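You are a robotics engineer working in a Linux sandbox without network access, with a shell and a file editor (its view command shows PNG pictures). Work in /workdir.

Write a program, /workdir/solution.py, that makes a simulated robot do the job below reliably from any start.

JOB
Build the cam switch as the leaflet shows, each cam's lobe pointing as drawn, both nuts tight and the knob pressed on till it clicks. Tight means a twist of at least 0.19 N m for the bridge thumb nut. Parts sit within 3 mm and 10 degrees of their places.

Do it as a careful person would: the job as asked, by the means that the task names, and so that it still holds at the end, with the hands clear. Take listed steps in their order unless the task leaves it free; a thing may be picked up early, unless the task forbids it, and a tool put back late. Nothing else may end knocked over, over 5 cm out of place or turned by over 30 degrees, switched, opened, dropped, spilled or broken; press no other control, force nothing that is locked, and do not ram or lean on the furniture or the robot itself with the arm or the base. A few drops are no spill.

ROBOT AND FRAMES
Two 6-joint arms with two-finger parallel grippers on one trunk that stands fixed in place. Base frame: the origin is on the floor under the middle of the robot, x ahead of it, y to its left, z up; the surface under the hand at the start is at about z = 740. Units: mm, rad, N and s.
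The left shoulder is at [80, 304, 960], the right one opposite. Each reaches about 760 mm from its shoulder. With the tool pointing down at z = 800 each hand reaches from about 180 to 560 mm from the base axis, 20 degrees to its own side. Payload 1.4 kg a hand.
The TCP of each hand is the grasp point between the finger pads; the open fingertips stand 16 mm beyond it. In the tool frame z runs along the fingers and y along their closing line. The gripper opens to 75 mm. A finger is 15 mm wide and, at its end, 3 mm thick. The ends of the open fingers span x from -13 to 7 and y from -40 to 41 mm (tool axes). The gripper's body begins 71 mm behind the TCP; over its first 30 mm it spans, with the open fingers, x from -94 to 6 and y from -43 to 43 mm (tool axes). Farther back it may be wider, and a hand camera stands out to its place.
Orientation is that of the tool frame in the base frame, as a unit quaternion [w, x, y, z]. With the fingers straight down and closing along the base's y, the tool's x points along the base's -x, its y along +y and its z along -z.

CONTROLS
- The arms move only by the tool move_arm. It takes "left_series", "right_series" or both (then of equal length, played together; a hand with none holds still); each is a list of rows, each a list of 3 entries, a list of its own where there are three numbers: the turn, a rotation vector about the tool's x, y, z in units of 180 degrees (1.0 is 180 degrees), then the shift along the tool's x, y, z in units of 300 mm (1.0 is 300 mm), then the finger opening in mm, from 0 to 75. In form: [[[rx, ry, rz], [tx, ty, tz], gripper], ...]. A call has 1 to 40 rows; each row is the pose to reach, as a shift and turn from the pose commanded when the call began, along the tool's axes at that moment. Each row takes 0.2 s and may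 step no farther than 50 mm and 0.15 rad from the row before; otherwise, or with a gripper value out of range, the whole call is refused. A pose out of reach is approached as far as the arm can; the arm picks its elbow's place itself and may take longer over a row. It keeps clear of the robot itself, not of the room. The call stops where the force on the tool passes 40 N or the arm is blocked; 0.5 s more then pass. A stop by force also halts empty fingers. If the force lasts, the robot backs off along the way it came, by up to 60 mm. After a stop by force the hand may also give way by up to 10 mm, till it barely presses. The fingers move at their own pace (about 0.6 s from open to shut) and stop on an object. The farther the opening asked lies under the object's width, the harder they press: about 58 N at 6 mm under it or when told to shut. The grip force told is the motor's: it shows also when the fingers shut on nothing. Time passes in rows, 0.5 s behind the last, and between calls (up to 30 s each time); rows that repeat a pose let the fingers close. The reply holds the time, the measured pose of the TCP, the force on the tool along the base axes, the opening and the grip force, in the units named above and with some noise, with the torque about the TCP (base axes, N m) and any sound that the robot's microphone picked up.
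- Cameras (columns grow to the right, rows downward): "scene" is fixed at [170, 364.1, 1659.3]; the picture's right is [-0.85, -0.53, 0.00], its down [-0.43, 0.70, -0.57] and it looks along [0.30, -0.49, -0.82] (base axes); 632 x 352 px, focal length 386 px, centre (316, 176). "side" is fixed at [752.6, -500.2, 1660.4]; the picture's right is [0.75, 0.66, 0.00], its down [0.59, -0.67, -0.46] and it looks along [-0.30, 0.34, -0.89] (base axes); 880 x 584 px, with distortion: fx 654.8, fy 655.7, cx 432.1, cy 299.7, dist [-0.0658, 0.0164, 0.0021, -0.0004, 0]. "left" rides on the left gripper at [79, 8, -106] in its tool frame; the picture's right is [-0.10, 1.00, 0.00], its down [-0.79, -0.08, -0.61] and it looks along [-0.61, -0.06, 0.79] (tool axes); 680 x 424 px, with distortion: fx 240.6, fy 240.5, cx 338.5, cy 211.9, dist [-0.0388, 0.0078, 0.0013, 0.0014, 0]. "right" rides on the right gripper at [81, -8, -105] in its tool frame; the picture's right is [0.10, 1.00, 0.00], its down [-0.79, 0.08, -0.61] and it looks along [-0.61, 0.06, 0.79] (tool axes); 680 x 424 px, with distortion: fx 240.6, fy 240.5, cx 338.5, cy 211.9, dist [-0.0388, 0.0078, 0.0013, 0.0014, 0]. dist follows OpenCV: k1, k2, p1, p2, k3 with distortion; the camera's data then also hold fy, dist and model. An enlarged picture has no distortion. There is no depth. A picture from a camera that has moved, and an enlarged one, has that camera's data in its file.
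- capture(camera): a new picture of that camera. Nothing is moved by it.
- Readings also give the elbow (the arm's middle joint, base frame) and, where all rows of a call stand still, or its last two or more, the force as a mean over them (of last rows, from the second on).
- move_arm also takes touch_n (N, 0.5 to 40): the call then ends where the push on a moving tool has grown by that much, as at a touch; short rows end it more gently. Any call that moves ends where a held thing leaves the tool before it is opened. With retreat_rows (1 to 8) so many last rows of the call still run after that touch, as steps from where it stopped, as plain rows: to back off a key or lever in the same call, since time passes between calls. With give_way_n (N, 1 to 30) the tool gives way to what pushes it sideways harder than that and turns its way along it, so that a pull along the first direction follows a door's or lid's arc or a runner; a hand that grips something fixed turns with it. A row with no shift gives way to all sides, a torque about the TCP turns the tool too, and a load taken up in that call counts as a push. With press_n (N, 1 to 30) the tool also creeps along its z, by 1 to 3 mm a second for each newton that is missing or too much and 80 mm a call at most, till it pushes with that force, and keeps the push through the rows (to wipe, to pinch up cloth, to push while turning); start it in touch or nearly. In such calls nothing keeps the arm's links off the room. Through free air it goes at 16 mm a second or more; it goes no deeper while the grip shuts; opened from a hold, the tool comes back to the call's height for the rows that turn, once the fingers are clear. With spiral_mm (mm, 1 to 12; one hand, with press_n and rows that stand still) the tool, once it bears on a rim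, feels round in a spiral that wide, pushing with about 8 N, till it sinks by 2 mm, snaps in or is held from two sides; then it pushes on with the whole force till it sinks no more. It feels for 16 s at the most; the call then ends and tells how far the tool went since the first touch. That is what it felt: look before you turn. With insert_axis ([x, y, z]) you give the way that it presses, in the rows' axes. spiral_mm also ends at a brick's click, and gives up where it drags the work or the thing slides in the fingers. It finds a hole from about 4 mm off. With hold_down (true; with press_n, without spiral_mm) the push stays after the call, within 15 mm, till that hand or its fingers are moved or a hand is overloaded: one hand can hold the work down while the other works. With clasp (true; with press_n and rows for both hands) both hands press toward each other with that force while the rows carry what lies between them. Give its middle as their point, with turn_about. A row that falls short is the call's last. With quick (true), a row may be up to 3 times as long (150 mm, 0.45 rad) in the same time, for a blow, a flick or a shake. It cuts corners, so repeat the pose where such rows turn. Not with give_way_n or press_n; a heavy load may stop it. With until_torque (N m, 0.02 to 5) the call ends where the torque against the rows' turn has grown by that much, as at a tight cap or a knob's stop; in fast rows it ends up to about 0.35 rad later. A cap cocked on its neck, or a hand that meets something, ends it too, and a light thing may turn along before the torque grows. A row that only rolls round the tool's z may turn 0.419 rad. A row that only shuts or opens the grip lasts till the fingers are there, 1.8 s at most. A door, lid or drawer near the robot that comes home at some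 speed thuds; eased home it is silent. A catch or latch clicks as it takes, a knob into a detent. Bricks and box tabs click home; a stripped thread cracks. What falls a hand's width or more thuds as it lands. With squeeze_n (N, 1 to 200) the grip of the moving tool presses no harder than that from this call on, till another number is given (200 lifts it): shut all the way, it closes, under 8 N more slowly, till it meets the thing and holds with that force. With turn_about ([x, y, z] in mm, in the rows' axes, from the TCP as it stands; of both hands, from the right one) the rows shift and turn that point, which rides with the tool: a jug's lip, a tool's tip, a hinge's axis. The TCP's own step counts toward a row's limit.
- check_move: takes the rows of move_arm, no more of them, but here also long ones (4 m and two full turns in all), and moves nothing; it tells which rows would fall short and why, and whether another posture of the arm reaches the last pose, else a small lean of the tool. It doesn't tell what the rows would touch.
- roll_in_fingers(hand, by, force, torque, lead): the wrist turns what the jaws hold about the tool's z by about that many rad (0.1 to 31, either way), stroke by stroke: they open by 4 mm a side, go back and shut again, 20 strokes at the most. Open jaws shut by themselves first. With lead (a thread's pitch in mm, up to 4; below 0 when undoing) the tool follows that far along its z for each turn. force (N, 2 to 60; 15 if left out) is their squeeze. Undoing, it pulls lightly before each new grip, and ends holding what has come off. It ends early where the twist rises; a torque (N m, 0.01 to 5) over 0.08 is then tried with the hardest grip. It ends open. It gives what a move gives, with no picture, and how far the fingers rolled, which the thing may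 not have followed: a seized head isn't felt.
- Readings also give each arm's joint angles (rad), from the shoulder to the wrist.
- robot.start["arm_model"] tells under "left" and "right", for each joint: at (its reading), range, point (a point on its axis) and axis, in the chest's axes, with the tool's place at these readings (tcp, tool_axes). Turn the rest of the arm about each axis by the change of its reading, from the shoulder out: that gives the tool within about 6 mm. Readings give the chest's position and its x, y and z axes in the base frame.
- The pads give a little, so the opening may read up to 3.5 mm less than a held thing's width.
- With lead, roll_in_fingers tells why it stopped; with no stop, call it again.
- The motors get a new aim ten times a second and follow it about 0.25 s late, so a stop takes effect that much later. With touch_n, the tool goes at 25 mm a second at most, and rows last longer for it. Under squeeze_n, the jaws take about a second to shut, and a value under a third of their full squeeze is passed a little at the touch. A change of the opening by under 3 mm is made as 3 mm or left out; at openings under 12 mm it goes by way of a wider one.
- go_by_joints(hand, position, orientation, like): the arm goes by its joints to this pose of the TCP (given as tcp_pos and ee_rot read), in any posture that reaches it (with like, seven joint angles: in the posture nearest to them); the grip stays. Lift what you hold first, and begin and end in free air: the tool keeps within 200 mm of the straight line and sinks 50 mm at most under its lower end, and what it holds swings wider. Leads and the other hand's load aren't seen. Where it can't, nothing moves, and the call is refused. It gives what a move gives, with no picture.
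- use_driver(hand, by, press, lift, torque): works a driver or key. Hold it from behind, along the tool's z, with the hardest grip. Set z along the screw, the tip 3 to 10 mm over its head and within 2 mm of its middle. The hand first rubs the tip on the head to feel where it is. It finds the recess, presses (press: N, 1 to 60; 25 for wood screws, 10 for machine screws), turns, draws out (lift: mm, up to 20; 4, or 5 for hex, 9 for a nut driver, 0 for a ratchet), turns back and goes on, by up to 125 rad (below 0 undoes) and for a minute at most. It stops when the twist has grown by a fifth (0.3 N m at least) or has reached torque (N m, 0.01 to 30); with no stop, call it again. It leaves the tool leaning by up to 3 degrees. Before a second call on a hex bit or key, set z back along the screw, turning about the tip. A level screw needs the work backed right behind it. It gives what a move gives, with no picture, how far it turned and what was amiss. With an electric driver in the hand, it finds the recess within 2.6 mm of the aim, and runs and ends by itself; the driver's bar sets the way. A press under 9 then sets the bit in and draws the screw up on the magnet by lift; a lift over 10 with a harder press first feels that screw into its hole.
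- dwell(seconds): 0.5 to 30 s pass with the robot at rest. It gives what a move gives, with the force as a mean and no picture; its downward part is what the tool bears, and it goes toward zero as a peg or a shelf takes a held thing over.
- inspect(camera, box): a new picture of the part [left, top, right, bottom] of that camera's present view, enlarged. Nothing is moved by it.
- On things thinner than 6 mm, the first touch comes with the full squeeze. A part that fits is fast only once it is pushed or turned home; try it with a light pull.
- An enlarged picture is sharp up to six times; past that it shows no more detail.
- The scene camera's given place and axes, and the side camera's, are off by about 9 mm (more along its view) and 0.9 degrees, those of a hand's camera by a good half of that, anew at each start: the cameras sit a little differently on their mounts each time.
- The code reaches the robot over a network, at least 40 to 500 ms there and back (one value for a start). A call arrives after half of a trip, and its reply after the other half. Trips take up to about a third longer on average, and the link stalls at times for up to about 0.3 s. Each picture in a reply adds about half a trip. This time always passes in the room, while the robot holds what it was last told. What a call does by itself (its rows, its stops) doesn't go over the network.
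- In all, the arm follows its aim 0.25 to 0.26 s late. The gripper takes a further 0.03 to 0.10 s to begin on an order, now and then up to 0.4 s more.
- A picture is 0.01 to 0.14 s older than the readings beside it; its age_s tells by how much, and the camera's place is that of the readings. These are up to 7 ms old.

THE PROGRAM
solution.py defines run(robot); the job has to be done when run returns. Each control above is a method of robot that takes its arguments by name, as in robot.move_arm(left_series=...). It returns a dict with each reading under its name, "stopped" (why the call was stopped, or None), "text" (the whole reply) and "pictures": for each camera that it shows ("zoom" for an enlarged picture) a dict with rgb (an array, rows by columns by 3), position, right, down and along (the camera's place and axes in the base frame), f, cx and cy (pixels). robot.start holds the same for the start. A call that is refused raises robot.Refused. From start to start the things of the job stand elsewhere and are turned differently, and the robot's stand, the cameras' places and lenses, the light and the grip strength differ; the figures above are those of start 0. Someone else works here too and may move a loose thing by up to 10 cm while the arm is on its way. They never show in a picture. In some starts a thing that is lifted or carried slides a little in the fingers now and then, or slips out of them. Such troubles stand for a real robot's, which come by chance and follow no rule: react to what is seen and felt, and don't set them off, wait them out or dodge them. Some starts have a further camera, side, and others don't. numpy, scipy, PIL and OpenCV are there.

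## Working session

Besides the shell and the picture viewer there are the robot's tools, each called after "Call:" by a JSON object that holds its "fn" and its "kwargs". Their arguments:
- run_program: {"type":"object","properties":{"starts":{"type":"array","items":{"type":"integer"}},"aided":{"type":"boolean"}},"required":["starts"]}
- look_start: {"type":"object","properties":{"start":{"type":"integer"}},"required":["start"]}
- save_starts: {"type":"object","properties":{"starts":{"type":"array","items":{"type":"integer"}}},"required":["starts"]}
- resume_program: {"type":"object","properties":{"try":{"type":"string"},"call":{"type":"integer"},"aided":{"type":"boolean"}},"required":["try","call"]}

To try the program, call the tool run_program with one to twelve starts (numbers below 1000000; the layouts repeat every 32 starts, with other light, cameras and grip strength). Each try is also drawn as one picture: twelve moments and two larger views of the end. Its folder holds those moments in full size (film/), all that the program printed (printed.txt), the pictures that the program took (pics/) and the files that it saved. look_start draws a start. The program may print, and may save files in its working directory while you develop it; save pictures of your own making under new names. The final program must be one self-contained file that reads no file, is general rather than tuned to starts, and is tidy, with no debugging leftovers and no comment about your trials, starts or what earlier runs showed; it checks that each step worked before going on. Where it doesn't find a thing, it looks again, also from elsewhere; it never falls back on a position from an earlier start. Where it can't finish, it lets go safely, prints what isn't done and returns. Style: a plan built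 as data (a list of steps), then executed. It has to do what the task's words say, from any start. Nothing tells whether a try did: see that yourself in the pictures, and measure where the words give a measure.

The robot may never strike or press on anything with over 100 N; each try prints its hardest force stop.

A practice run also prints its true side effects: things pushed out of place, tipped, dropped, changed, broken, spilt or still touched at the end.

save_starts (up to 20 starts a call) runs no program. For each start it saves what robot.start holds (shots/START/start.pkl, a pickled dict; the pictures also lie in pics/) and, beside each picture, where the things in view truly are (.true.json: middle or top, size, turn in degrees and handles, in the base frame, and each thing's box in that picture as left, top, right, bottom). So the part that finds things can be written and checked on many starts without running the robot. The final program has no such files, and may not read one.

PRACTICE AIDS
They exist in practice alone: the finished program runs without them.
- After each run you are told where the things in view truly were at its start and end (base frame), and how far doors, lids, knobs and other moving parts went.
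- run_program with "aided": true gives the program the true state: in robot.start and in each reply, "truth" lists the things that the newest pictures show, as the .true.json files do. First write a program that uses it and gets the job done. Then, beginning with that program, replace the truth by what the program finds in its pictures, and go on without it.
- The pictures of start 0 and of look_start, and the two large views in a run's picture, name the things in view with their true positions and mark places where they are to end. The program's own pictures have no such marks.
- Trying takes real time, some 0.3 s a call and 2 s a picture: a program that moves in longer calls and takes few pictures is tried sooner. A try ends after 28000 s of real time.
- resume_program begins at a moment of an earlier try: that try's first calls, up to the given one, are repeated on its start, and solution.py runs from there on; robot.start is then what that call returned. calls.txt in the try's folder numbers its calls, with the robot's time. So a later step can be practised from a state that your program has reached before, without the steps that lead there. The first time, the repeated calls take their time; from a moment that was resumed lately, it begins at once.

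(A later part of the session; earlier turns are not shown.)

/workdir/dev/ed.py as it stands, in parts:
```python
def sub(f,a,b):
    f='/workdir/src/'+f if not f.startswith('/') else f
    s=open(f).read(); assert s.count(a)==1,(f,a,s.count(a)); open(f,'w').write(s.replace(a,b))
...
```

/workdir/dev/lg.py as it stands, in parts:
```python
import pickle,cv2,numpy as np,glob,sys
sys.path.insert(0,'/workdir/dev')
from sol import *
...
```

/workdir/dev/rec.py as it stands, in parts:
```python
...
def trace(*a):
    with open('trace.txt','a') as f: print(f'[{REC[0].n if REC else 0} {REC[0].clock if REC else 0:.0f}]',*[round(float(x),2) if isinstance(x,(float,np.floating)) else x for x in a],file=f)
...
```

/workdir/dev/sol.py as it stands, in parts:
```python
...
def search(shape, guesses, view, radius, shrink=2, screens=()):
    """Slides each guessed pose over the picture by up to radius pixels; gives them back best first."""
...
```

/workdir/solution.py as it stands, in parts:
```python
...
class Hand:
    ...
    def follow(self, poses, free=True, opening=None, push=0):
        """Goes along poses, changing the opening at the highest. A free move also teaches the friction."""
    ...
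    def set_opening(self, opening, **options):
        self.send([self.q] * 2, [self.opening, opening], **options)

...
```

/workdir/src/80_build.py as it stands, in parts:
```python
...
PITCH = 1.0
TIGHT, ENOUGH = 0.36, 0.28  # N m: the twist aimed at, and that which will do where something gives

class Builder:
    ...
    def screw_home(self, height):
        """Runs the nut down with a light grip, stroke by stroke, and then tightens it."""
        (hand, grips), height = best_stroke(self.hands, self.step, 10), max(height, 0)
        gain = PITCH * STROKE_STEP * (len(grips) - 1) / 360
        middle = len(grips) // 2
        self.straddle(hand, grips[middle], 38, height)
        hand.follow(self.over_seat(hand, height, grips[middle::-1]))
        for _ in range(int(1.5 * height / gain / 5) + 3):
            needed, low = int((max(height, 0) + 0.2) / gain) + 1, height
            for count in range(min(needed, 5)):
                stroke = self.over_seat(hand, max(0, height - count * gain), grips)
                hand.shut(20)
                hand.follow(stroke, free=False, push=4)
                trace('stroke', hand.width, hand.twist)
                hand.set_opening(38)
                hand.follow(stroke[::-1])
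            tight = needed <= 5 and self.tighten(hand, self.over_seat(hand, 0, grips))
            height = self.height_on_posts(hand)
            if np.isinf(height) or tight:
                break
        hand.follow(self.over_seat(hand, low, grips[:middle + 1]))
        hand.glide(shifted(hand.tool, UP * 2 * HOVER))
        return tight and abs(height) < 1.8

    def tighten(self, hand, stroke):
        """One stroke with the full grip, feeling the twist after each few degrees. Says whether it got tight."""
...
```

View /workdir/v/m1.png

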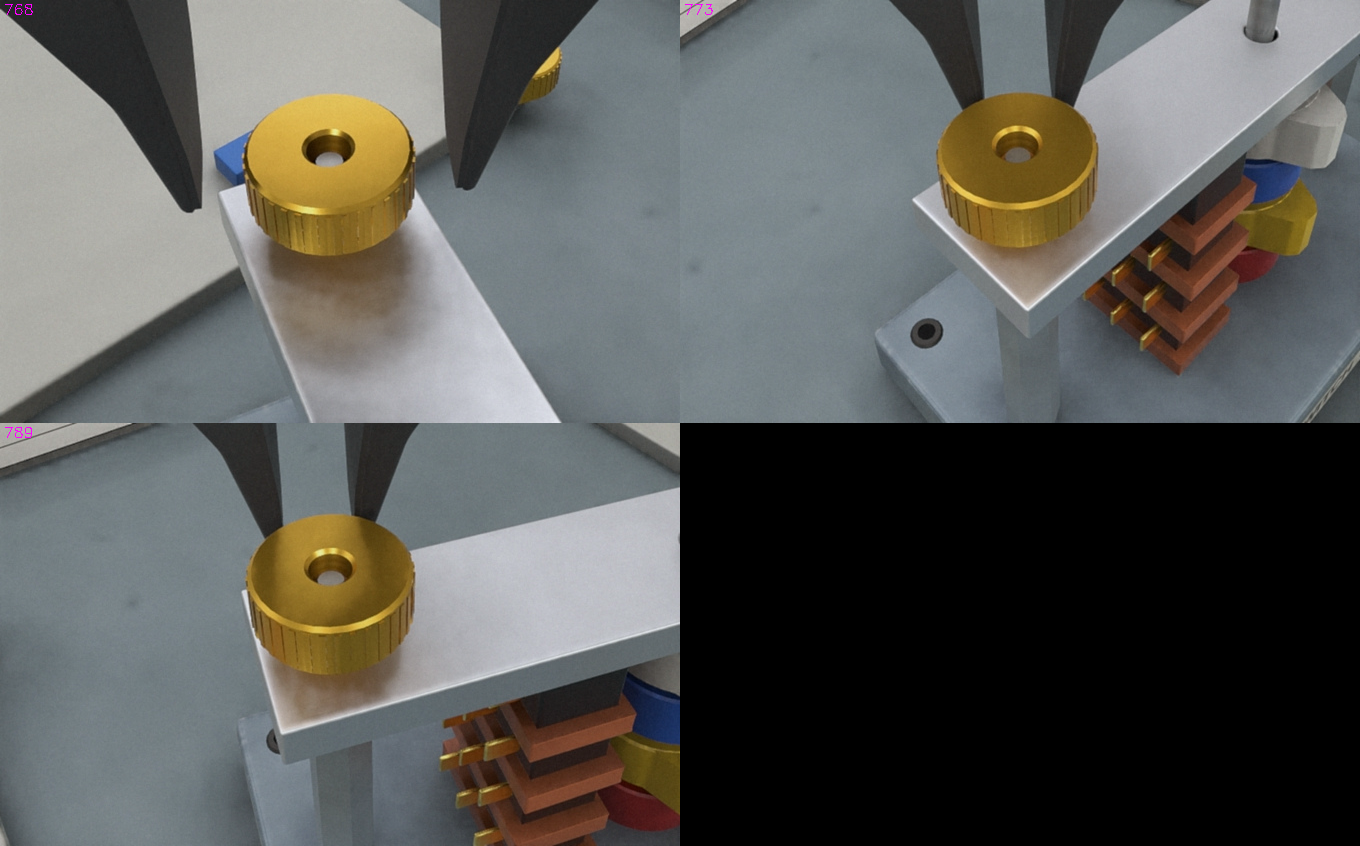

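```bash
cd /workdir && cat > dev/q27.py <<'E'
import glob,re,numpy as np
free=[];k=0
for f in sorted(glob.glob('/workdir/runs/03[578]*/trace.txt')):
    L=open(f).read().splitlines(); seq=[]
    for l in L:
        if '=== step' in l:
            if any('s' in x for x in seq):
                tw=[float(x[1:]) for x in seq if x[0]=='s']; free+=tw[:-4]
                if k<70: print(f.split('/')[3][4:],' '.join(seq[-9:]).replace('s0','').replace('0.','.'))
                k+=1
            seq=[]
        m=re.search(r'stroke \S+ (\S+)',l)
        if m: seq.append('s'+m[1])
        m=re.search(r'SEAT 1[34] \S+ \[(.*?)\]',l)
        if m: seq.append('H'+m[1].split()[2])
        m=re.search(r'tighten \[(.*?)\]',l)
        if m: v=m[1].split(); seq.append(f'T{len(v)}:{v[-1]}')
        if 'TROUBLE' in l: seq.append('!')
print(len(free),np.percentile(free,[50,90,95,99,100]))
E
python3 dev/q27.py
```

```text
start59 .0 .02 .01 .05 .09 H.15 .09 T6:.42 H.15
start59 .01 .05 .03 .07 .09 H-.37 .1 T7:.5 H-.47
start60 .04 H1.19 .03 .05 .0 .03 .21 T3:.55 H-.26
start60 .02 .01 H.96 .01 .12 .02 .06 T6:.37 H.16
start61 .01 .01 H.92 .01 .02 .01 .04 T6:.41 H.04
start61 .04 H1.02 .04 .03 .02 .05 .0 T8:.49 H.08
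start62 .04 .03 H1. .03 .07 .06 .19 T2:.39 H-.14
start62 .05 .07 .02 .05 .2 H-.07 .16 T2:.45 H-.16
start63 .01 .02 .04 H.5 .01 .12 .22 T6:.47 H-.34
start63 .01 H1.79 .05 .04 .03 .05 .07 T4:.46 H-.24
start64 .05 H1.4 .0 .18 .22 .16 .21 T3:.38 H.53
start64 .01 H1.83 .03 .02 .04 .02 .01 T4:.43 H-.22
start65 .02 H1.53 .01 .0 .01 .02 .23 T2:.41 H-.28
start65 .07 .07 .06 .14 H.19 .19 .18 T2:.44 H.16
start66 .01 .0 .01 .01 T30:.31 H-1.01 .19 T2:.37 H-1.49
start66 .06 .06 .02 .0 .05 H.07 .02 T3:.47 H-.1
start67 .04 .05 .04 .01 H.18 .04 .03 T8:.37 H-.23
start67 .08 .05 .06 .01 H.13 .01 .04 T2:.38 H.14
start68 .02 .04 .0 .02 .15 H-.04 .27 T2:.43 H-.07
start68 .01 H1.26 .05 .04 .06 .08 .11 T5:.41 H-.
start70 .03 .02 H.94 .01 .03 .03 .2 T2:.39 H.05
start70 .01 .02 .02 H.69 .0 .04 .05 T8:.39 H-.25
start71 .02 .03 .0 .0 T30:.33 H-.41 .18 T2:.4 H-.74
start71 .08 .07 H.85 .05 .03 .05 .15 T5:.41 H-.09
start104 .02 .01 H.95 .06 .02 .12 .1 T7:.43 H-.22
start104 .05 .04 .03 .05 .24 H-.19 .05 T2:.42 H-.2
start118 .06 .0 H.94 .03 .07 .04 .01 T3:.43 H-.35
start118 .01 .0 .01 .02 .12 H-.48 .01 T4:.41 H-.45
start88 .09 .04 .05 .06 H.31 .02 .1 T4:.43 H-.34
start88 .04 .06 .03 H.6 .05 .18 .11 T4:.33 H-.11
start89 .04 .01 .22 .11 H.38 .16 .11 T4:.39 H.11
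start89 .04 .03 .06 .04 .22 H-.26 .17 T3:.43 H.47
start90 .08 H1.73 .06 .04 .03 .05 .11 T6:.45 H-.2
start90 .07 .03 .04 H.53 .03 .2 .1 T6:.37 H-.4
start91 .04 H1.74 .01 .02 .02 .04 .16 T2:.38 H-.1
start91 .04 .03 .01 .05 .18 H-.39 .25 T2:.45 H.09
start94 .03 .03 .14 .04 H.36 .03 .07 T5:.41 H-.13
start94 .01 .01 .01 .04 .09 H-.09 .15 T2:.51 H-.08
start95 .06 .06 .04 .01 H.14 .02 .15 T6:.5 H-.11
start95 .02 H1.71 .03 .0 .02 .03 .06 T6:.44 H-.13
start96 .02 .05 .01 H.6 .03 .15 .14 T3:.38 H.13
start96 .03 H1.58 .01 .03 .02 .05 .03 T5:.39 H-.08
start97 .02 H1.62 .0 .02 .05 .02 .19 T3:.44 H-.35
start97 .03 .03 .05 .0 H.19 .12 .1 T7:.37 H.14
start98 H1.02 .05 .02 .03 T30:. H-.5 .08 T7:.48 H-.71
start98 .03 .05 H1.09 .0 .15 .16 .11 T2:.37 H-.03
start100 .0 .01 .01 .01 .07 H-.13 .17 T5:.36 H-.22
start100 .0 H1.25 .04 .01 .0 .01 .17 T2:.44 H.
start102 .08 H1.08 .04 .15 .24 .18 .09 T1:.41 H1.06
start102 .04 .02 .01 H.73 .05 .02 .26 T4:.41 H-.1
start107 .03 H1.25 .01 .06 .01 .06 .12 T6:.37 H-.25
start107 .05 .02 H1.06 .06 .01 .05 .24 T3:.39 H-.04
start109 ! H.61 .04 ! H.47 .06 .05 T4:.43 H.63
start109 .03 .0 .02 H.59 .0 .03 .04 T10:.37 H-.33
start114 .04 .03 H.62 .1 .03 .08 .09 T4:.43 H.08
start114 .01 .08 .07 H.47 .03 .15 .16 T6:.4 H-.05
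start121 .05 H1.22 .08 .05 .03 .06 .13 T2:.43 H1.
start121 .02 .05 .06 .06 .21 H-.13 .27 T1:.37 H-.11
start122 .12 H1.34 .19 ! H.6 .18 .16 T2:.49 H-.02
start122 .06 .01 H.95 .05 .02 .05 .02 T5:.37 H-.05
start148 .02 .02 .01 .01 T30:.12 H-.39 .08 T5:.47 H-.39
start148 .02 H1.54 .05 .05 .02 .03 .17 T2:.39 H-.13
start180 .02 .05 .02 .01 .03 H-.14 .04 T4:.45 H-.25
start180 .05 .02 .01 .02 .18 H.14 .16 T2:.48 H-.05
start212 .06 .06 .04 .03 .04 H.13 .12 T3:.43 H-.46
start212 .01 H1.49 .03 .05 .0 .04 .22 T2:.42 H-.85
start99 .02 .14 H-.09 ! ! H-.02 .22 T3:.53 H-.05
start99 .06 .04 H.59 .05 .06 .09 .14 T3:.41 H.1
1013 [0.03 0.06 0.07 0.09 0.17]
```

```bash
cd /workdir && python3 - <<'E'
import sys; sys.path.insert(0,'/workdir/dev')
from ed import *
B='80_build.py'
sub(B,'''                trace('stroke', hand.width, hand.twist)
                hand.set_opening(38)
                hand.follow(stroke[::-1])
            tight = needed <= 5 and self.tighten(''','''                trace('stroke', hand.width, hand.twist)
                down = hand.twist > SNUG or count == needed - 1
                hand.set_opening(38)
                hand.follow(stroke[::-1])
                if down:
                    break
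            tight = down and self.tighten(''')
sub(B,'''TIGHT, ENOUGH =''','''SNUG = 0.13  # N m: more twist than a nut takes while it runs free
TIGHT, ENOUGH =''')
E
sed -n '/def screw_home/,/def tighten/p' src/80_build.py; cp -r src dev/src_040 && python3 dev/final.py && cp solution.py dev/final_040.py && dev/build.sh dev/rec.py dev/x_main.py dev/x_lim.py
```

```text
    def screw_home(self, height):
        """Runs the nut down with a light grip, stroke by stroke, and then tightens it."""
        (hand, grips), height = best_stroke(self.hands, self.step, 10), max(height, 0)
        gain = PITCH * STROKE_STEP * (len(grips) - 1) / 360
        middle = len(grips) // 2
        self.straddle(hand, grips[middle], 38, height)
        hand.follow(self.over_seat(hand, height, grips[middle::-1]))
        for _ in range(int(1.5 * height / gain / 5) + 3):
            needed, low = int((max(height, 0) + 0.2) / gain) + 1, height
            for count in range(min(needed, 5)):
                stroke = self.over_seat(hand, max(0, height - count * gain), grips)
                hand.shut(20)
                hand.follow(stroke, free=False, push=4)
                trace('stroke', hand.width, hand.twist)
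                down = hand.twist > SNUG or count == needed - 1
                hand.set_opening(38)
                hand.follow(stroke[::-1])
                if down:
                    break
            tight = down and self.tighten(hand, self.over_seat(hand, 0, grips))
            height = self.height_on_posts(hand)
            if np.isinf(height) or tight:
                break
        hand.follow(self.over_seat(hand, low, grips[:middle + 1]))
        hand.glide(shifted(hand.tool, UP * 2 * HOVER))
        return tight and abs(height) < 1.8

    def tighten(self, hand, stroke):
unused ['_']
undefined set()
1974 lines, longest 120
```

Call:
{"fn": "run_program", "kwargs": {"starts": [145,153,101,103,105,106,108,110,111,112,115,117]}}

```text
start 145: the program ran to its end; ended at 1632 s after 868 calls; force stops 0; side effects: none; picture: runs/040_start145/film.png
truly, at the start (base frame, mm): cam switch base middle [525.0, 39.0, 789.0], turned -113.0 degrees; fibre barrier middle [550.0, 333.0, 757.0], turned -90.0 degrees; lever switch middle [654.0, 280.0, 745.0], turned 7.0 degrees; red cam middle [429.0, -168.0, 754.0], turned 156.0 degrees; fibre barrier middle [550.0, 281.0, 757.0], turned -90.0 degrees; lever switch middle [584.0, 386.0, 745.0], turned -93.0 degrees; yellow cam middle [435.0, -225.0, 756.0], turned -162.0 degrees; fibre barrier middle [550.0, 229.0, 757.0], turned -90.0 degrees; lever switch middle [429.0, 259.0, 750.0], turned -14.0 degrees; blue cam middle [492.0, -276.0, 756.0], turned -94.0 degrees; fibre barrier middle [550.0, 177.0, 757.0], turned -90.0 degrees; lever switch middle [480.0, 178.0, 753.0], turned -90.0 degrees; white cam middle [635.0, -97.0, 756.0], turned 96.0 degrees; switch bridge middle [640.0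, -204.0, 751.0], turned 104.0 degrees; bridge thumb nut middle [437.0, 352.0, 755.0], turned -115.0 degrees; bridge thumb nut middle [628.0, 193.0, 755.0], turned -61.0 degrees
truly, at the end (base frame, mm): cam switch base middle [525.0, 39.0, 789.0], turned -113.0 degrees; fibre barrier middle [531.0, 55.0, 804.0], turned -113.0 degrees; lever switch middle [532.0, 56.0, 797.0], turned -112.0 degrees; red cam middle [523.0, 26.0, 764.0], turned -23.0 degrees; fibre barrier middle [531.0, 55.0, 774.0], turned -114.0 degrees; lever switch middle [532.0, 56.0, 781.0], turned -113.0 degrees; yellow cam middle [516.0, 28.0, 779.0], turned 157.0 degrees; fibre barrier middle [532.0, 55.0, 758.0], turned -113.0 degrees; lever switch middle [532.0, 56.0, 812.0], turned -112.0 degrees; blue cam middle [518.0, 24.0, 794.0], turned -113.0 degrees; fibre barrier middle [531.0, 55.0, 789.0], turned -113.0 degrees; lever switch middle [532.0, 56.0, 766.0], turned -113.0 degrees; white cam middle [516.0, 29.0, 810.0], turned 157.0 degrees; switch bridge middle [525.0, 39.0, 823.0], turned -113.0 degrees; bridge thumb nut middle [547.0, 91.0, 834.0], turned -150.0 degrees; bridge thumb nut middle [503.0, -12.0, 834.0], turned -159.0 degrees
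Trying again: the switch is no longer where it was seen.
The thumb nut holds against 0.38 N m.
Trying again: a place is out of the left arm's reach.
The thumb nut holds against 0.48 N m.
The knob has clicked home.
The cam switch is built.
real 6548 cpu 131 MB 275

start 153: the program ran to its end; ended at 2036 s after 929 calls; force stops 0; side effects: none; picture: runs/040_start153/film.png
truly, at the start (base frame, mm): cam switch base middle [479.0, -83.0, 789.0], turned -105.0 degrees; fibre barrier middle [550.0, 233.0, 757.0], turned -90.0 degrees; lever switch middle [604.0, 207.0, 753.0], turned 150.0 degrees; red cam middle [477.0, -223.0, 756.0], turned 0.0 degrees; fibre barrier middle [550.0, 181.0, 757.0], turned -90.0 degrees; lever switch middle [493.0, 145.0, 753.0], turned 60.0 degrees; yellow cam middle [468.0, -392.0, 752.0], turned 118.0 degrees; fibre barrier middle [550.0, 129.0, 757.0], turned -90.0 degrees; lever switch middle [430.0, 162.0, 751.0], turned -80.0 degrees; blue cam middle [637.0, -430.0, 748.0], turned 121.0 degrees; fibre barrier middle [550.0, 77.0, 757.0], turned -90.0 degrees; lever switch middle [501.0, 84.0, 753.0], turned 152.0 degrees; white cam middle [555.0, -278.0, 756.0], turned 109.0 degrees; switch bridge middle [603.0, -285.0, 752.0], turned -90.0 degrees; bridge thumb nut middle [620.0, 307.0, 747.0], turned 108.0 degrees; bridge thumb nut middle [607.0, 135.0, 755.0], turned -10.0 degrees
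truly, at the end (base frame, mm): cam switch base middle [479.0, -82.0, 789.0], turned -104.0 degrees; fibre barrier middle [483.0, -65.0, 789.0], turned -105.0 degrees; lever switch middle [483.0, -64.0, 812.0], turned -104.0 degrees; red cam middle [479.0, -95.0, 764.0], turned -14.0 degrees; fibre barrier middle [483.0, -65.0, 758.0], turned 76.0 degrees; lever switch middle [484.0, -65.0, 781.0], turned -105.0 degrees; yellow cam middle [472.0, -94.0, 779.0], turned 166.0 degrees; fibre barrier middle [483.0, -66.0, 804.0], turned -105.0 degrees; lever switch middle [483.0, -64.0, 766.0], turned -104.0 degrees; blue cam middle [475.0, -98.0, 794.0], turned -105.0 degrees; fibre barrier middle [483.0, -66.0, 774.0], turned -103.0 degrees; lever switch middle [483.0, -65.0, 797.0], turned -105.0 degrees; white cam middle [472.0, -93.0, 810.0], turned 165.0 degrees; switch bridge middle [478.0, -82.0, 823.0], turned -104.0 degrees; bridge thumb nut middle [465.0, -136.0, 834.0], turned 6.0 degrees; bridge thumb nut middle [493.0, -28.0, 834.0], turned -36.0 degrees
The thumb nut holds against 0.42 N m.
The thumb nut holds against 0.37 N m.
The knob has clicked home.
The cam switch is built.
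real 7628 cpu 128 MB 220

start 101: the program ran to its end; ended at 1934 s after 886 calls; force stops 0; side effects: none; picture: runs/040_start101/film.png
truly, at the start (base frame, mm): cam switch base middle [535.0, 92.0, 789.0], turned -117.0 degrees; fibre barrier middle [550.0, 383.0, 757.0], turned -90.0 degrees; lever switch middle [516.0, 441.0, 745.0], turned 157.0 degrees; red cam middle [477.0, -73.0, 756.0], turned 0.0 degrees; fibre barrier middle [550.0, 331.0, 757.0], turned -90.0 degrees; lever switch middle [439.0, 316.0, 753.0], turned -167.0 degrees; yellow cam middle [584.0, -290.0, 748.0], turned 9.0 degrees; fibre barrier middle [550.0, 279.0, 757.0], turned -90.0 degrees; lever switch middle [502.0, 274.0, 753.0], turned -84.0 degrees; blue cam middle [443.0, -185.0, 756.0], turned -167.0 degrees; fibre barrier middle [550.0, 227.0, 757.0], turned -90.0 degrees; lever switch middle [480.0, 228.0, 753.0], turned -90.0 degrees; white cam middle [533.0, -115.0, 756.0], turned 22.0 degrees; switch bridge middle [603.0, -135.0, 752.0], turned -90.0 degrees; bridge thumb nut middle [663.0, 308.0, 747.0], turned 70.0 degrees; bridge thumb nut middle [609.0, 265.0, 755.0], turned -90.0 degrees
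truly, at the end (base frame, mm): cam switch base middle [535.0, 92.0, 789.0], turned -118.0 degrees; fibre barrier middle [543.0, 107.0, 804.0], turned -118.0 degrees; lever switch middle [544.0, 108.0, 797.0], turned -117.0 degrees; red cam middle [532.0, 79.0, 764.0], turned -29.0 degrees; fibre barrier middle [543.0, 107.0, 789.0], turned -117.0 degrees; lever switch middle [543.0, 109.0, 766.0], turned -117.0 degrees; yellow cam middle [526.0, 82.0, 779.0], turned 152.0 degrees; fibre barrier middle [543.0, 107.0, 758.0], turned -118.0 degrees; lever switch middle [544.0, 108.0, 812.0], turned -118.0 degrees; blue cam middle [527.0, 77.0, 794.0], turned -118.0 degrees; fibre barrier middle [543.0, 107.0, 774.0], turned -118.0 degrees; lever switch middle [543.0, 109.0, 781.0], turned -117.0 degrees; white cam middle [526.0, 82.0, 810.0], turned 152.0 degrees; switch bridge middle [535.0, 91.0, 823.0], turned -118.0 degrees; bridge thumb nut middle [509.0, 42.0, 834.0], turned -30.0 degrees; bridge thumb nut middle [561.0, 142.0, 834.0], turned -128.0 degrees
Trying again: the switch is no longer where it was seen.
The thumb nut holds against 0.37 N m.
The thumb nut holds against 0.41 N m.
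The knob has clicked home.
The cam switch is built.
real 7142 cpu 124 MB 277

start 103: the program ran to its end; ended at 1903 s after 993 calls; force stops 0; side effects: none; picture: runs/040_start103/film.png
truly, at the start (base frame, mm): cam switch base middle [515.0, 79.0, 789.0], turned -55.0 degrees; fibre barrier middle [550.0, 383.0, 757.0], turned -90.0 degrees; lever switch middle [557.0, 451.0, 745.0], turned -32.0 degrees; red cam middle [424.0, -102.0, 752.0], turned 81.0 degrees; fibre barrier middle [550.0, 331.0, 757.0], turned -90.0 degrees; lever switch middle [642.0, 359.0, 750.0], turned 140.0 degrees; yellow cam middle [561.0, -166.0, 756.0], turned 126.0 degrees; fibre barrier middle [550.0, 279.0, 757.0], turned -90.0 degrees; lever switch middle [427.0, 379.0, 751.0], turned -134.0 degrees; blue cam middle [492.0, -183.0, 756.0], turned 171.0 degrees; fibre barrier middle [550.0, 227.0, 757.0], turned -90.0 degrees; lever switch middle [629.0, 225.0, 753.0], turned 167.0 degrees; white cam middle [511.0, -107.0, 756.0], turned -77.0 degrees; switch bridge middle [629.0, -175.0, 752.0], turned 84.0 degrees; bridge thumb nut middle [661.0, 440.0, 747.0], turned 99.0 degrees; bridge thumb nut middle [465.0, 278.0, 755.0], turned 114.0 degrees
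truly, at the end (base frame, mm): cam switch base middle [515.0, 79.0, 789.0], turned -55.0 degrees; fibre barrier middle [505.0, 93.0, 804.0], turned -54.0 degrees; lever switch middle [504.0, 95.0, 781.0], turned -55.0 degrees; red cam middle [525.0, 71.0, 764.0], turned 35.0 degrees; fibre barrier middle [505.0, 94.0, 758.0], turned -55.0 degrees; lever switch middle [504.0, 95.0, 812.0], turned -55.0 degrees; yellow cam middle [519.0, 67.0, 779.0], turned -145.0 degrees; fibre barrier middle [505.0, 93.0, 789.0], turned -54.0 degrees; lever switch middle [504.0, 95.0, 766.0], turned -55.0 degrees; blue cam middle [524.0, 66.0, 794.0], turned -55.0 degrees; fibre barrier middle [505.0, 93.0, 774.0], turned -54.0 degrees; lever switch middle [504.0, 95.0, 797.0], turned -56.0 degrees; white cam middle [519.0, 67.0, 810.0], turned -145.0 degrees; switch bridge middle [514.0, 80.0, 823.0], turned -55.0 degrees; bridge thumb nut middle [547.0, 34.0, 834.0], turned -4.0 degrees; bridge thumb nut middle [483.0, 125.0, 834.0], turned 43.0 degrees
Trying again: the switch cannot be made out in the hand.
Trying again: the fingers missed the bridge.
Trying again: the fingers missed the bridge.
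The thumb nut holds against 0.41 N m.
The thumb nut holds against 0.51 N m.
The knob has clicked home.
The cam switch is built.
real 7959 cpu 131 MB 285

start 105: the program ran to its end; ended at 1789 s after 899 calls; force stops 0; side effects: none; picture: runs/040_start105/film.png
truly, at the start (base frame, mm): cam switch base middle [490.0, -10.0, 789.0], turned -90.0 degrees; fibre barrier middle [550.0, 283.0, 757.0], turned -90.0 degrees; lever switch middle [632.0, 315.0, 750.0], turned 92.0 degrees; red cam middle [477.0, -173.0, 756.0], turned 0.0 degrees; fibre barrier middle [550.0, 231.0, 757.0], turned -90.0 degrees; lever switch middle [459.0, 319.0, 750.0], turned 148.0 degrees; yellow cam middle [597.0, -387.0, 748.0], turned -156.0 degrees; fibre barrier middle [550.0, 179.0, 757.0], turned -90.0 degrees; lever switch middle [428.0, 188.0, 751.0], turned -72.0 degrees; blue cam middle [483.0, -355.0, 748.0], turned -95.0 degrees; fibre barrier middle [550.0, 127.0, 757.0], turned -90.0 degrees; lever switch middle [480.0, 128.0, 753.0], turned -90.0 degrees; white cam middle [555.0, -188.0, 756.0], turned 38.0 degrees; switch bridge middle [633.0, -241.0, 752.0], turned -104.0 degrees; bridge thumb nut middle [574.0, 346.0, 747.0], turned -87.0 degrees; bridge thumb nut middle [479.0, 170.0, 755.0], turned 7.0 degrees
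truly, at the end (base frame, mm): cam switch base middle [490.0, -9.0, 789.0], turned -90.0 degrees; fibre barrier middle [491.0, 8.0, 804.0], turned -90.0 degrees; lever switch middle [491.0, 9.0, 797.0], turned -91.0 degrees; red cam middle [494.0, -22.0, 764.0], turned 0.0 degrees; fibre barrier middle [491.0, 8.0, 789.0], turned -90.0 degrees; lever switch middle [490.0, 9.0, 812.0], turned -91.0 degrees; yellow cam middle [487.0, -23.0, 779.0], turned 180.0 degrees; fibre barrier middle [491.0, 8.0, 774.0], turned -91.0 degrees; lever switch middle [491.0, 9.0, 766.0], turned -91.0 degrees; blue cam middle [490.0, -26.0, 794.0], turned -90.0 degrees; fibre barrier middle [491.0, 8.0, 758.0], turned -90.0 degrees; lever switch middle [491.0, 9.0, 781.0], turned -90.0 degrees; white cam middle [486.0, -23.0, 810.0], turned 180.0 degrees; switch bridge middle [490.0, -9.0, 823.0], turned -90.0 degrees; bridge thumb nut middle [490.0, -65.0, 834.0], turned -97.0 degrees; bridge thumb nut middle [491.0, 47.0, 834.0], turned -6.0 degrees
Trying again: the switch is no longer where it was seen.
Trying again: the switch cannot be made out in the hand.
Trying again: the bridge is no longer where it was seen.
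The thumb nut holds against 0.47 N m.
The thumb nut holds against 0.42 N m.
The knob has clicked home.
The cam switch is built.
real 6512 cpu 132 MB 281

start 106: the program ran to its end; ended at 1709 s after 942 calls; force stops 0; side effects: none; picture: runs/040_start106/film.png
truly, at the start (base frame, mm): cam switch base middle [517.0, 85.0, 789.0], turned -56.0 degrees; fibre barrier middle [550.0, 383.0, 757.0], turned -90.0 degrees; lever switch middle [548.0, 433.0, 745.0], turned -12.0 degrees; red cam middle [426.0, -93.0, 753.0], turned -48.0 degrees; fibre barrier middle [550.0, 331.0, 757.0], turned -90.0 degrees; lever switch middle [447.0, 450.0, 745.0], turned -80.0 degrees; yellow cam middle [450.0, -279.0, 748.0], turned 24.0 degrees; fibre barrier middle [550.0, 279.0, 757.0], turned -90.0 degrees; lever switch middle [480.0, 281.0, 753.0], turned -90.0 degrees; blue cam middle [475.0, -208.0, 756.0], turned 3.0 degrees; fibre barrier middle [550.0, 227.0, 757.0], turned -90.0 degrees; lever switch middle [480.0, 229.0, 753.0], turned -90.0 degrees; white cam middle [624.0, -91.0, 756.0], turned -63.0 degrees; switch bridge middle [659.0, -199.0, 750.0], turned 35.0 degrees; bridge thumb nut middle [442.0, 362.0, 755.0], turned -171.0 degrees; bridge thumb nut middle [606.0, 231.0, 755.0], turned -122.0 degrees
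truly, at the end (base frame, mm): cam switch base middle [518.0, 86.0, 789.0], turned -56.0 degrees; fibre barrier middle [508.0, 100.0, 804.0], turned -56.0 degrees; lever switch middle [508.0, 101.0, 812.0], turned -57.0 degrees; red cam middle [528.0, 77.0, 764.0], turned 33.0 degrees; fibre barrier middle [508.0, 101.0, 758.0], turned -56.0 degrees; lever switch middle [508.0, 102.0, 766.0], turned -56.0 degrees; yellow cam middle [522.0, 73.0, 779.0], turned -146.0 degrees; fibre barrier middle [508.0, 100.0, 774.0], turned -56.0 degrees; lever switch middle [507.0, 101.0, 797.0], turned -56.0 degrees; blue cam middle [527.0, 73.0, 794.0], turned -56.0 degrees; fibre barrier middle [508.0, 100.0, 789.0], turned 124.0 degrees; lever switch middle [507.0, 102.0, 781.0], turned -56.0 degrees; white cam middle [522.0, 73.0, 810.0], turned -146.0 degrees; switch bridge middle [518.0, 86.0, 823.0], turned -56.0 degrees; bridge thumb nut middle [487.0, 133.0, 834.0], turned 138.0 degrees; bridge thumb nut middle [549.0, 39.0, 834.0], turned -114.0 degrees
The thumb nut holds against 0.46 N m.
The thumb nut holds against 0.41 N m.
The knob has clicked home.
The cam switch is built.
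real 6979 cpu 123 MB 279

start 108: the program ran to its end; ended at 1981 s after 1024 calls; force stops 0; side effects: none; picture: runs/040_start108/film.png
truly, at the start (base frame, mm): cam switch base middle [484.0, 75.0, 789.0], turned -103.0 degrees; fibre barrier middle [550.0, 383.0, 757.0], turned -90.0 degrees; lever switch middle [567.0, 446.0, 745.0], turned -58.0 degrees; red cam middle [477.0, -73.0, 756.0], turned 0.0 degrees; fibre barrier middle [550.0, 331.0, 757.0], turned -90.0 degrees; lever switch middle [652.0, 457.0, 745.0], turned 158.0 degrees; yellow cam middle [477.0, -133.0, 756.0], turned 0.0 degrees; fibre barrier middle [550.0, 279.0, 757.0], turned -90.0 degrees; lever switch middle [630.0, 201.0, 753.0], turned -3.0 degrees; blue cam middle [537.0, -154.0, 756.0], turned -138.0 degrees; fibre barrier middle [550.0, 227.0, 757.0], turned -90.0 degrees; lever switch middle [478.0, 249.0, 753.0], turned 30.0 degrees; white cam middle [635.0, -125.0, 756.0], turned -12.0 degrees; switch bridge middle [630.0, -220.0, 752.0], turned -6.0 degrees; bridge thumb nut middle [441.0, 458.0, 747.0], turned -110.0 degrees; bridge thumb nut middle [642.0, 247.0, 751.0], turned 40.0 degrees
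truly, at the end (base frame, mm): cam switch base middle [484.0, 75.0, 789.0], turned -104.0 degrees; fibre barrier middle [487.0, 92.0, 804.0], turned 77.0 degrees; lever switch middle [488.0, 93.0, 781.0], turned -105.0 degrees; red cam middle [484.0, 62.0, 764.0], turned -14.0 degrees; fibre barrier middle [487.0, 92.0, 774.0], turned -105.0 degrees; lever switch middle [488.0, 93.0, 812.0], turned -103.0 degrees; yellow cam middle [477.0, 64.0, 779.0], turned 166.0 degrees; fibre barrier middle [487.0, 92.0, 758.0], turned -104.0 degrees; lever switch middle [488.0, 93.0, 797.0], turned -105.0 degrees; blue cam middle [480.0, 59.0, 794.0], turned -104.0 degrees; fibre barrier middle [487.0, 92.0, 789.0], turned -104.0 degrees; lever switch middle [488.0, 93.0, 766.0], turned -105.0 degrees; white cam middle [477.0, 63.0, 810.0], turned 166.0 degrees; switch bridge middle [483.0, 75.0, 823.0], turned -104.0 degrees; bridge thumb nut middle [497.0, 130.0, 834.0], turned -165.0 degrees; bridge thumb nut middle [470.0, 21.0, 834.0], turned -58.0 degrees
The thumb nut holds against 0.41 N m.
The thumb nut holds against 0.43 N m.
The knob has clicked home.
The cam switch is built.
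real 7158 cpu 137 MB 278

start 110: the program ran to its end; ended at 1579 s after 826 calls; force stops 0; side effects: none; picture: runs/040_start110/film.png
truly, at the start (base frame, mm): cam switch base middle [496.0, 162.0, 789.0], turned -81.0 degrees; fibre barrier middle [550.0, 483.0, 757.0], turned -90.0 degrees; lever switch middle [499.0, 546.0, 745.0], turned -169.0 degrees; red cam middle [476.0, 27.0, 756.0], turned 0.0 degrees; fibre barrier middle [550.0, 431.0, 757.0], turned -90.0 degrees; lever switch middle [563.0, 557.0, 745.0], turned -58.0 degrees; yellow cam middle [440.0, -184.0, 748.0], turned 176.0 degrees; fibre barrier middle [550.0, 379.0, 757.0], turned -90.0 degrees; lever switch middle [480.0, 381.0, 753.0], turned -90.0 degrees; blue cam middle [668.0, -73.0, 748.0], turned 33.0 degrees; fibre barrier middle [550.0, 327.0, 757.0], turned -90.0 degrees; lever switch middle [480.0, 329.0, 753.0], turned -90.0 degrees; white cam middle [540.0, 27.0, 756.0], turned 0.0 degrees; switch bridge middle [448.0, -34.0, 752.0], turned -11.0 degrees; bridge thumb nut middle [644.0, 439.0, 749.0], turned 85.0 degrees; bridge thumb nut middle [609.0, 365.0, 755.0], turned -90.0 degrees
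truly, at the end (base frame, mm): cam switch base middle [495.0, 162.0, 789.0], turned -81.0 degrees; fibre barrier middle [492.0, 178.0, 789.0], turned 98.0 degrees; lever switch middle [492.0, 180.0, 797.0], turned -80.0 degrees; red cam middle [501.0, 149.0, 764.0], turned 9.0 degrees; fibre barrier middle [493.0, 178.0, 774.0], turned -81.0 degrees; lever switch middle [492.0, 180.0, 812.0], turned -80.0 degrees; yellow cam middle [494.0, 149.0, 779.0], turned -171.0 degrees; fibre barrier middle [492.0, 178.0, 804.0], turned 100.0 degrees; lever switch middle [492.0, 180.0, 766.0], turned -81.0 degrees; blue cam middle [498.0, 145.0, 794.0], turned -81.0 degrees; fibre barrier middle [493.0, 178.0, 758.0], turned -83.0 degrees; lever switch middle [492.0, 180.0, 781.0], turned -81.0 degrees; white cam middle [493.0, 148.0, 810.0], turned -171.0 degrees; switch bridge middle [494.0, 161.0, 823.0], turned -81.0 degrees; bridge thumb nut middle [504.0, 106.0, 834.0], turned -12.0 degrees; bridge thumb nut middle [486.0, 217.0, 834.0], turned 175.0 degrees
The thumb nut holds against 0.43 N m.
The thumb nut holds against 0.42 N m.
The knob has clicked home.
The cam switch is built.
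real 6469 cpu 118 MB 273

start 111: the program ran to its end; ended at 1784 s after 891 calls; force stops 0; side effects: none; picture: runs/040_start111/film.png
truly, at the start (base frame, mm): cam switch base middle [510.0, -22.0, 789.0], turned -80.0 degrees; fibre barrier middle [550.0, 283.0, 757.0], turned -90.0 degrees; lever switch middle [468.0, 306.0, 753.0], turned 139.0 degrees; red cam middle [477.0, -173.0, 756.0], turned 0.0 degrees; fibre barrier middle [550.0, 231.0, 757.0], turned -90.0 degrees; lever switch middle [458.0, 243.0, 753.0], turned -50.0 degrees; yellow cam middle [549.0, -267.0, 756.0], turned -164.0 degrees; fibre barrier middle [550.0, 179.0, 757.0], turned -90.0 degrees; lever switch middle [454.0, 187.0, 753.0], turned -136.0 degrees; blue cam middle [477.0, -317.0, 756.0], turned 70.0 degrees; fibre barrier middle [550.0, 127.0, 757.0], turned -90.0 degrees; lever switch middle [480.0, 128.0, 753.0], turned -90.0 degrees; white cam middle [541.0, -173.0, 756.0], turned 0.0 degrees; switch bridge middle [603.0, -235.0, 752.0], turned -90.0 degrees; bridge thumb nut middle [632.0, 293.0, 755.0], turned 119.0 degrees; bridge thumb nut middle [600.0, 156.0, 755.0], turned 83.0 degrees
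truly, at the end (base frame, mm): cam switch base middle [510.0, -21.0, 789.0], turned -80.0 degrees; fibre barrier middle [507.0, -5.0, 804.0], turned -80.0 degrees; lever switch middle [507.0, -4.0, 797.0], turned -80.0 degrees; red cam middle [516.0, -34.0, 764.0], turned 10.0 degrees; fibre barrier middle [507.0, -5.0, 774.0], turned -80.0 degrees; lever switch middle [507.0, -3.0, 781.0], turned -81.0 degrees; yellow cam middle [509.0, -35.0, 779.0], turned -170.0 degrees; fibre barrier middle [507.0, -5.0, 758.0], turned -81.0 degrees; lever switch middle [507.0, -3.0, 766.0], turned -80.0 degrees; blue cam middle [513.0, -38.0, 794.0], turned -80.0 degrees; fibre barrier middle [507.0, -4.0, 789.0], turned -81.0 degrees; lever switch middle [507.0, -3.0, 812.0], turned -80.0 degrees; white cam middle [509.0, -35.0, 810.0], turned -170.0 degrees; switch bridge middle [510.0, -22.0, 823.0], turned -80.0 degrees; bridge thumb nut middle [520.0, -77.0, 834.0], turned -63.0 degrees; bridge thumb nut middle [500.0, 34.0, 834.0], turned 22.0 degrees
Trying again: the switch is no longer where it was seen.
Trying again: the barrier cannot be made out in the hand.
The thumb nut holds against 0.38 N m.
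The thumb nut holds against 0.38 N m.
The knob has clicked home.
The cam switch is built.
real 6702 cpu 121 MB 279

start 112: the program ran to its end; ended at 1878 s after 915 calls; force stops 0; side effects: none; picture: runs/040_start112/film.png
truly, at the start (base frame, mm): cam switch base middle [494.0, 76.0, 789.0], turned -83.0 degrees; fibre barrier middle [550.0, 383.0, 757.0], turned -90.0 degrees; lever switch middle [630.0, 439.0, 745.0], turned 129.0 degrees; red cam middle [477.0, -73.0, 756.0], turned 0.0 degrees; fibre barrier middle [550.0, 331.0, 757.0], turned -90.0 degrees; lever switch middle [443.0, 446.0, 745.0], turned -125.0 degrees; yellow cam middle [565.0, -240.0, 752.0], turned 165.0 degrees; fibre barrier middle [550.0, 279.0, 757.0], turned -90.0 degrees; lever switch middle [431.0, 330.0, 752.0], turned 79.0 degrees; blue cam middle [453.0, -160.0, 756.0], turned -120.0 degrees; fibre barrier middle [550.0, 227.0, 757.0], turned -90.0 degrees; lever switch middle [480.0, 229.0, 753.0], turned -90.0 degrees; white cam middle [612.0, -95.0, 756.0], turned -35.0 degrees; switch bridge middle [626.0, -173.0, 752.0], turned -1.0 degrees; bridge thumb nut middle [547.0, 453.0, 747.0], turned 171.0 degrees; bridge thumb nut middle [481.0, 283.0, 755.0], turned 73.0 degrees
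truly, at the end (base frame, mm): cam switch base middle [494.0, 77.0, 789.0], turned -84.0 degrees; fibre barrier middle [493.0, 94.0, 774.0], turned -84.0 degrees; lever switch middle [493.0, 95.0, 812.0], turned -84.0 degrees; red cam middle [499.0, 64.0, 764.0], turned 7.0 degrees; fibre barrier middle [493.0, 94.0, 789.0], turned -84.0 degrees; lever switch middle [493.0, 95.0, 781.0], turned -84.0 degrees; yellow cam middle [493.0, 64.0, 779.0], turned -174.0 degrees; fibre barrier middle [493.0, 93.0, 804.0], turned -84.0 degrees; lever switch middle [493.0, 95.0, 766.0], turned -84.0 degrees; blue cam middle [496.0, 60.0, 794.0], turned -86.0 degrees; fibre barrier middle [493.0, 93.0, 758.0], turned 96.0 degrees; lever switch middle [492.0, 95.0, 797.0], turned -84.0 degrees; white cam middle [492.0, 64.0, 810.0], turned -174.0 degrees; switch bridge middle [495.0, 76.0, 823.0], turned -84.0 degrees; bridge thumb nut middle [500.0, 21.0, 834.0], turned 165.0 degrees; bridge thumb nut middle [489.0, 132.0, 834.0], turned 21.0 degrees
Trying again: the switch is no longer where it was seen.
Trying again: the yellow cam is no longer where it was seen.
The thumb nut holds against 0.42 N m.
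The thumb nut holds against 0.47 N m.
The knob has clicked home.
The cam switch is built.
real 6721 cpu 135 MB 278

start 115: the program ran to its end; ended at 1863 s after 1010 calls; force stops 0; side effects: none; picture: runs/040_start115/film.png
truly, at the start (base frame, mm): cam switch base middle [515.0, 70.0, 789.0], turned -96.0 degrees; fibre barrier middle [550.0, 383.0, 757.0], turned -90.0 degrees; lever switch middle [597.0, 455.0, 745.0], turned -29.0 degrees; red cam middle [477.0, -73.0, 756.0], turned 0.0 degrees; fibre barrier middle [550.0, 331.0, 757.0], turned -90.0 degrees; lever switch middle [521.0, 453.0, 745.0], turned 20.0 degrees; yellow cam middle [477.0, -162.0, 756.0], turned 79.0 degrees; fibre barrier middle [550.0, 279.0, 757.0], turned -90.0 degrees; lever switch middle [480.0, 280.0, 753.0], turned -90.0 degrees; blue cam middle [464.0, -242.0, 752.0], turned -140.0 degrees; fibre barrier middle [550.0, 227.0, 757.0], turned -90.0 degrees; lever switch middle [480.0, 228.0, 753.0], turned -90.0 degrees; white cam middle [552.0, -112.0, 756.0], turned -133.0 degrees; switch bridge middle [637.0, -178.0, 752.0], turned 179.0 degrees; bridge thumb nut middle [661.0, 364.0, 747.0], turned -90.0 degrees; bridge thumb nut middle [599.0, 239.0, 755.0], turned -49.0 degrees
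truly, at the end (base frame, mm): cam switch base middle [515.0, 71.0, 789.0], turned -96.0 degrees; fibre barrier middle [516.0, 88.0, 804.0], turned 84.0 degrees; lever switch middle [517.0, 89.0, 812.0], turned -96.0 degrees; red cam middle [517.0, 57.0, 764.0], turned -6.0 degrees; fibre barrier middle [517.0, 88.0, 774.0], turned -96.0 degrees; lever switch middle [517.0, 89.0, 797.0], turned -97.0 degrees; yellow cam middle [510.0, 58.0, 779.0], turned 174.0 degrees; fibre barrier middle [516.0, 87.0, 789.0], turned -95.0 degrees; lever switch middle [517.0, 89.0, 781.0], turned -96.0 degrees; blue cam middle [513.0, 54.0, 794.0], turned -96.0 degrees; fibre barrier middle [517.0, 88.0, 758.0], turned -96.0 degrees; lever switch middle [517.0, 89.0, 766.0], turned -97.0 degrees; white cam middle [510.0, 58.0, 810.0], turned 173.0 degrees; switch bridge middle [515.0, 70.0, 823.0], turned -96.0 degrees; bridge thumb nut middle [509.0, 15.0, 834.0], turned 176.0 degrees; bridge thumb nut middle [521.0, 126.0, 834.0], turned -166.0 degrees
Trying again: the switch does not go over its posts.
The thumb nut holds against 0.56 N m.
The thumb nut holds against 0.48 N m.
The knob has clicked home.
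The cam switch is built.
real 8023 cpu 137 MB 279

start 117: the program ran to its end; ended at 2096 s after 945 calls; force stops 0; side effects: none; picture: runs/040_start117/film.png
truly, at the start (base frame, mm): cam switch base middle [528.0, -21.0, 789.0], turned -111.0 degrees; fibre barrier middle [550.0, 283.0, 757.0], turned -90.0 degrees; lever switch middle [671.0, 309.0, 745.0], turned 8.0 degrees; red cam middle [437.0, -179.0, 756.0], turned 142.0 degrees; fibre barrier middle [550.0, 231.0, 757.0], turned -90.0 degrees; lever switch middle [622.0, 216.0, 753.0], turned -177.0 degrees; yellow cam middle [529.0, -311.0, 756.0], turned -81.0 degrees; fibre barrier middle [550.0, 179.0, 757.0], turned -90.0 degrees; lever switch middle [422.0, 273.0, 747.0], turned 180.0 degrees; blue cam middle [478.0, -343.0, 752.0], turned 104.0 degrees; fibre barrier middle [550.0, 127.0, 757.0], turned -90.0 degrees; lever switch middle [431.0, 225.0, 751.0], turned 36.0 degrees; white cam middle [541.0, -173.0, 756.0], turned 0.0 degrees; switch bridge middle [618.0, -231.0, 752.0], turned 88.0 degrees; bridge thumb nut middle [490.0, 349.0, 747.0], turned 71.0 degrees; bridge thumb nut middle [490.0, 170.0, 755.0], turned 170.0 degrees
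truly, at the end (base frame, mm): cam switch base middle [528.0, -20.0, 789.0], turned -110.0 degrees; fibre barrier middle [534.0, -4.0, 774.0], turned -111.0 degrees; lever switch middle [535.0, -3.0, 781.0], turned -110.0 degrees; red cam middle [527.0, -34.0, 764.0], turned -21.0 degrees; fibre barrier middle [534.0, -4.0, 804.0], turned -111.0 degrees; lever switch middle [535.0, -3.0, 766.0], turned -110.0 degrees; yellow cam middle [520.0, -31.0, 779.0], turned 160.0 degrees; fibre barrier middle [534.0, -4.0, 789.0], turned -110.0 degrees; lever switch middle [534.0, -2.0, 797.0], turned -111.0 degrees; blue cam middle [522.0, -36.0, 794.0], turned -110.0 degrees; fibre barrier middle [534.0, -4.0, 758.0], turned -111.0 degrees; lever switch middle [535.0, -3.0, 812.0], turned -111.0 degrees; white cam middle [521.0, -31.0, 810.0], turned 160.0 degrees; switch bridge middle [528.0, -21.0, 823.0], turned -111.0 degrees; bridge thumb nut middle [548.0, 32.0, 834.0], turned 56.0 degrees; bridge thumb nut middle [509.0, -73.0, 834.0], turned -10.0 degrees
Trying again: the switch is no longer where it was seen.
The thumb nut holds against 0.39 N m.
The thumb nut holds against 0.44 N m.
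The knob has clicked home.
The cam switch is built.
real 7424 cpu 152 MB 280
```

```bash
cd /workdir && python3 dev/final.py && wc -l solution.py && cmp solution.py dev/final_040.py; python3 -c "import ast;ast.parse(open('/workdir/solution.py').read());print('ok')"; grep -n "open(\|pickle\|trace\|truth\|debug" solution.py | head; ls runs | tail -15
```

```text
unused ['_']
undefined set()
1974 lines, longest 120
1974 solution.py
ok
690:LEAST_ELBOW = np.radians(40)  # the readings stray far from the truth on a straighter arm
038_start212
038_start99
039_start113
040_start101
040_start103
040_start105
040_start106
040_start108
040_start110
040_start111
040_start112
040_start115
040_start117
040_start145
040_start153
```

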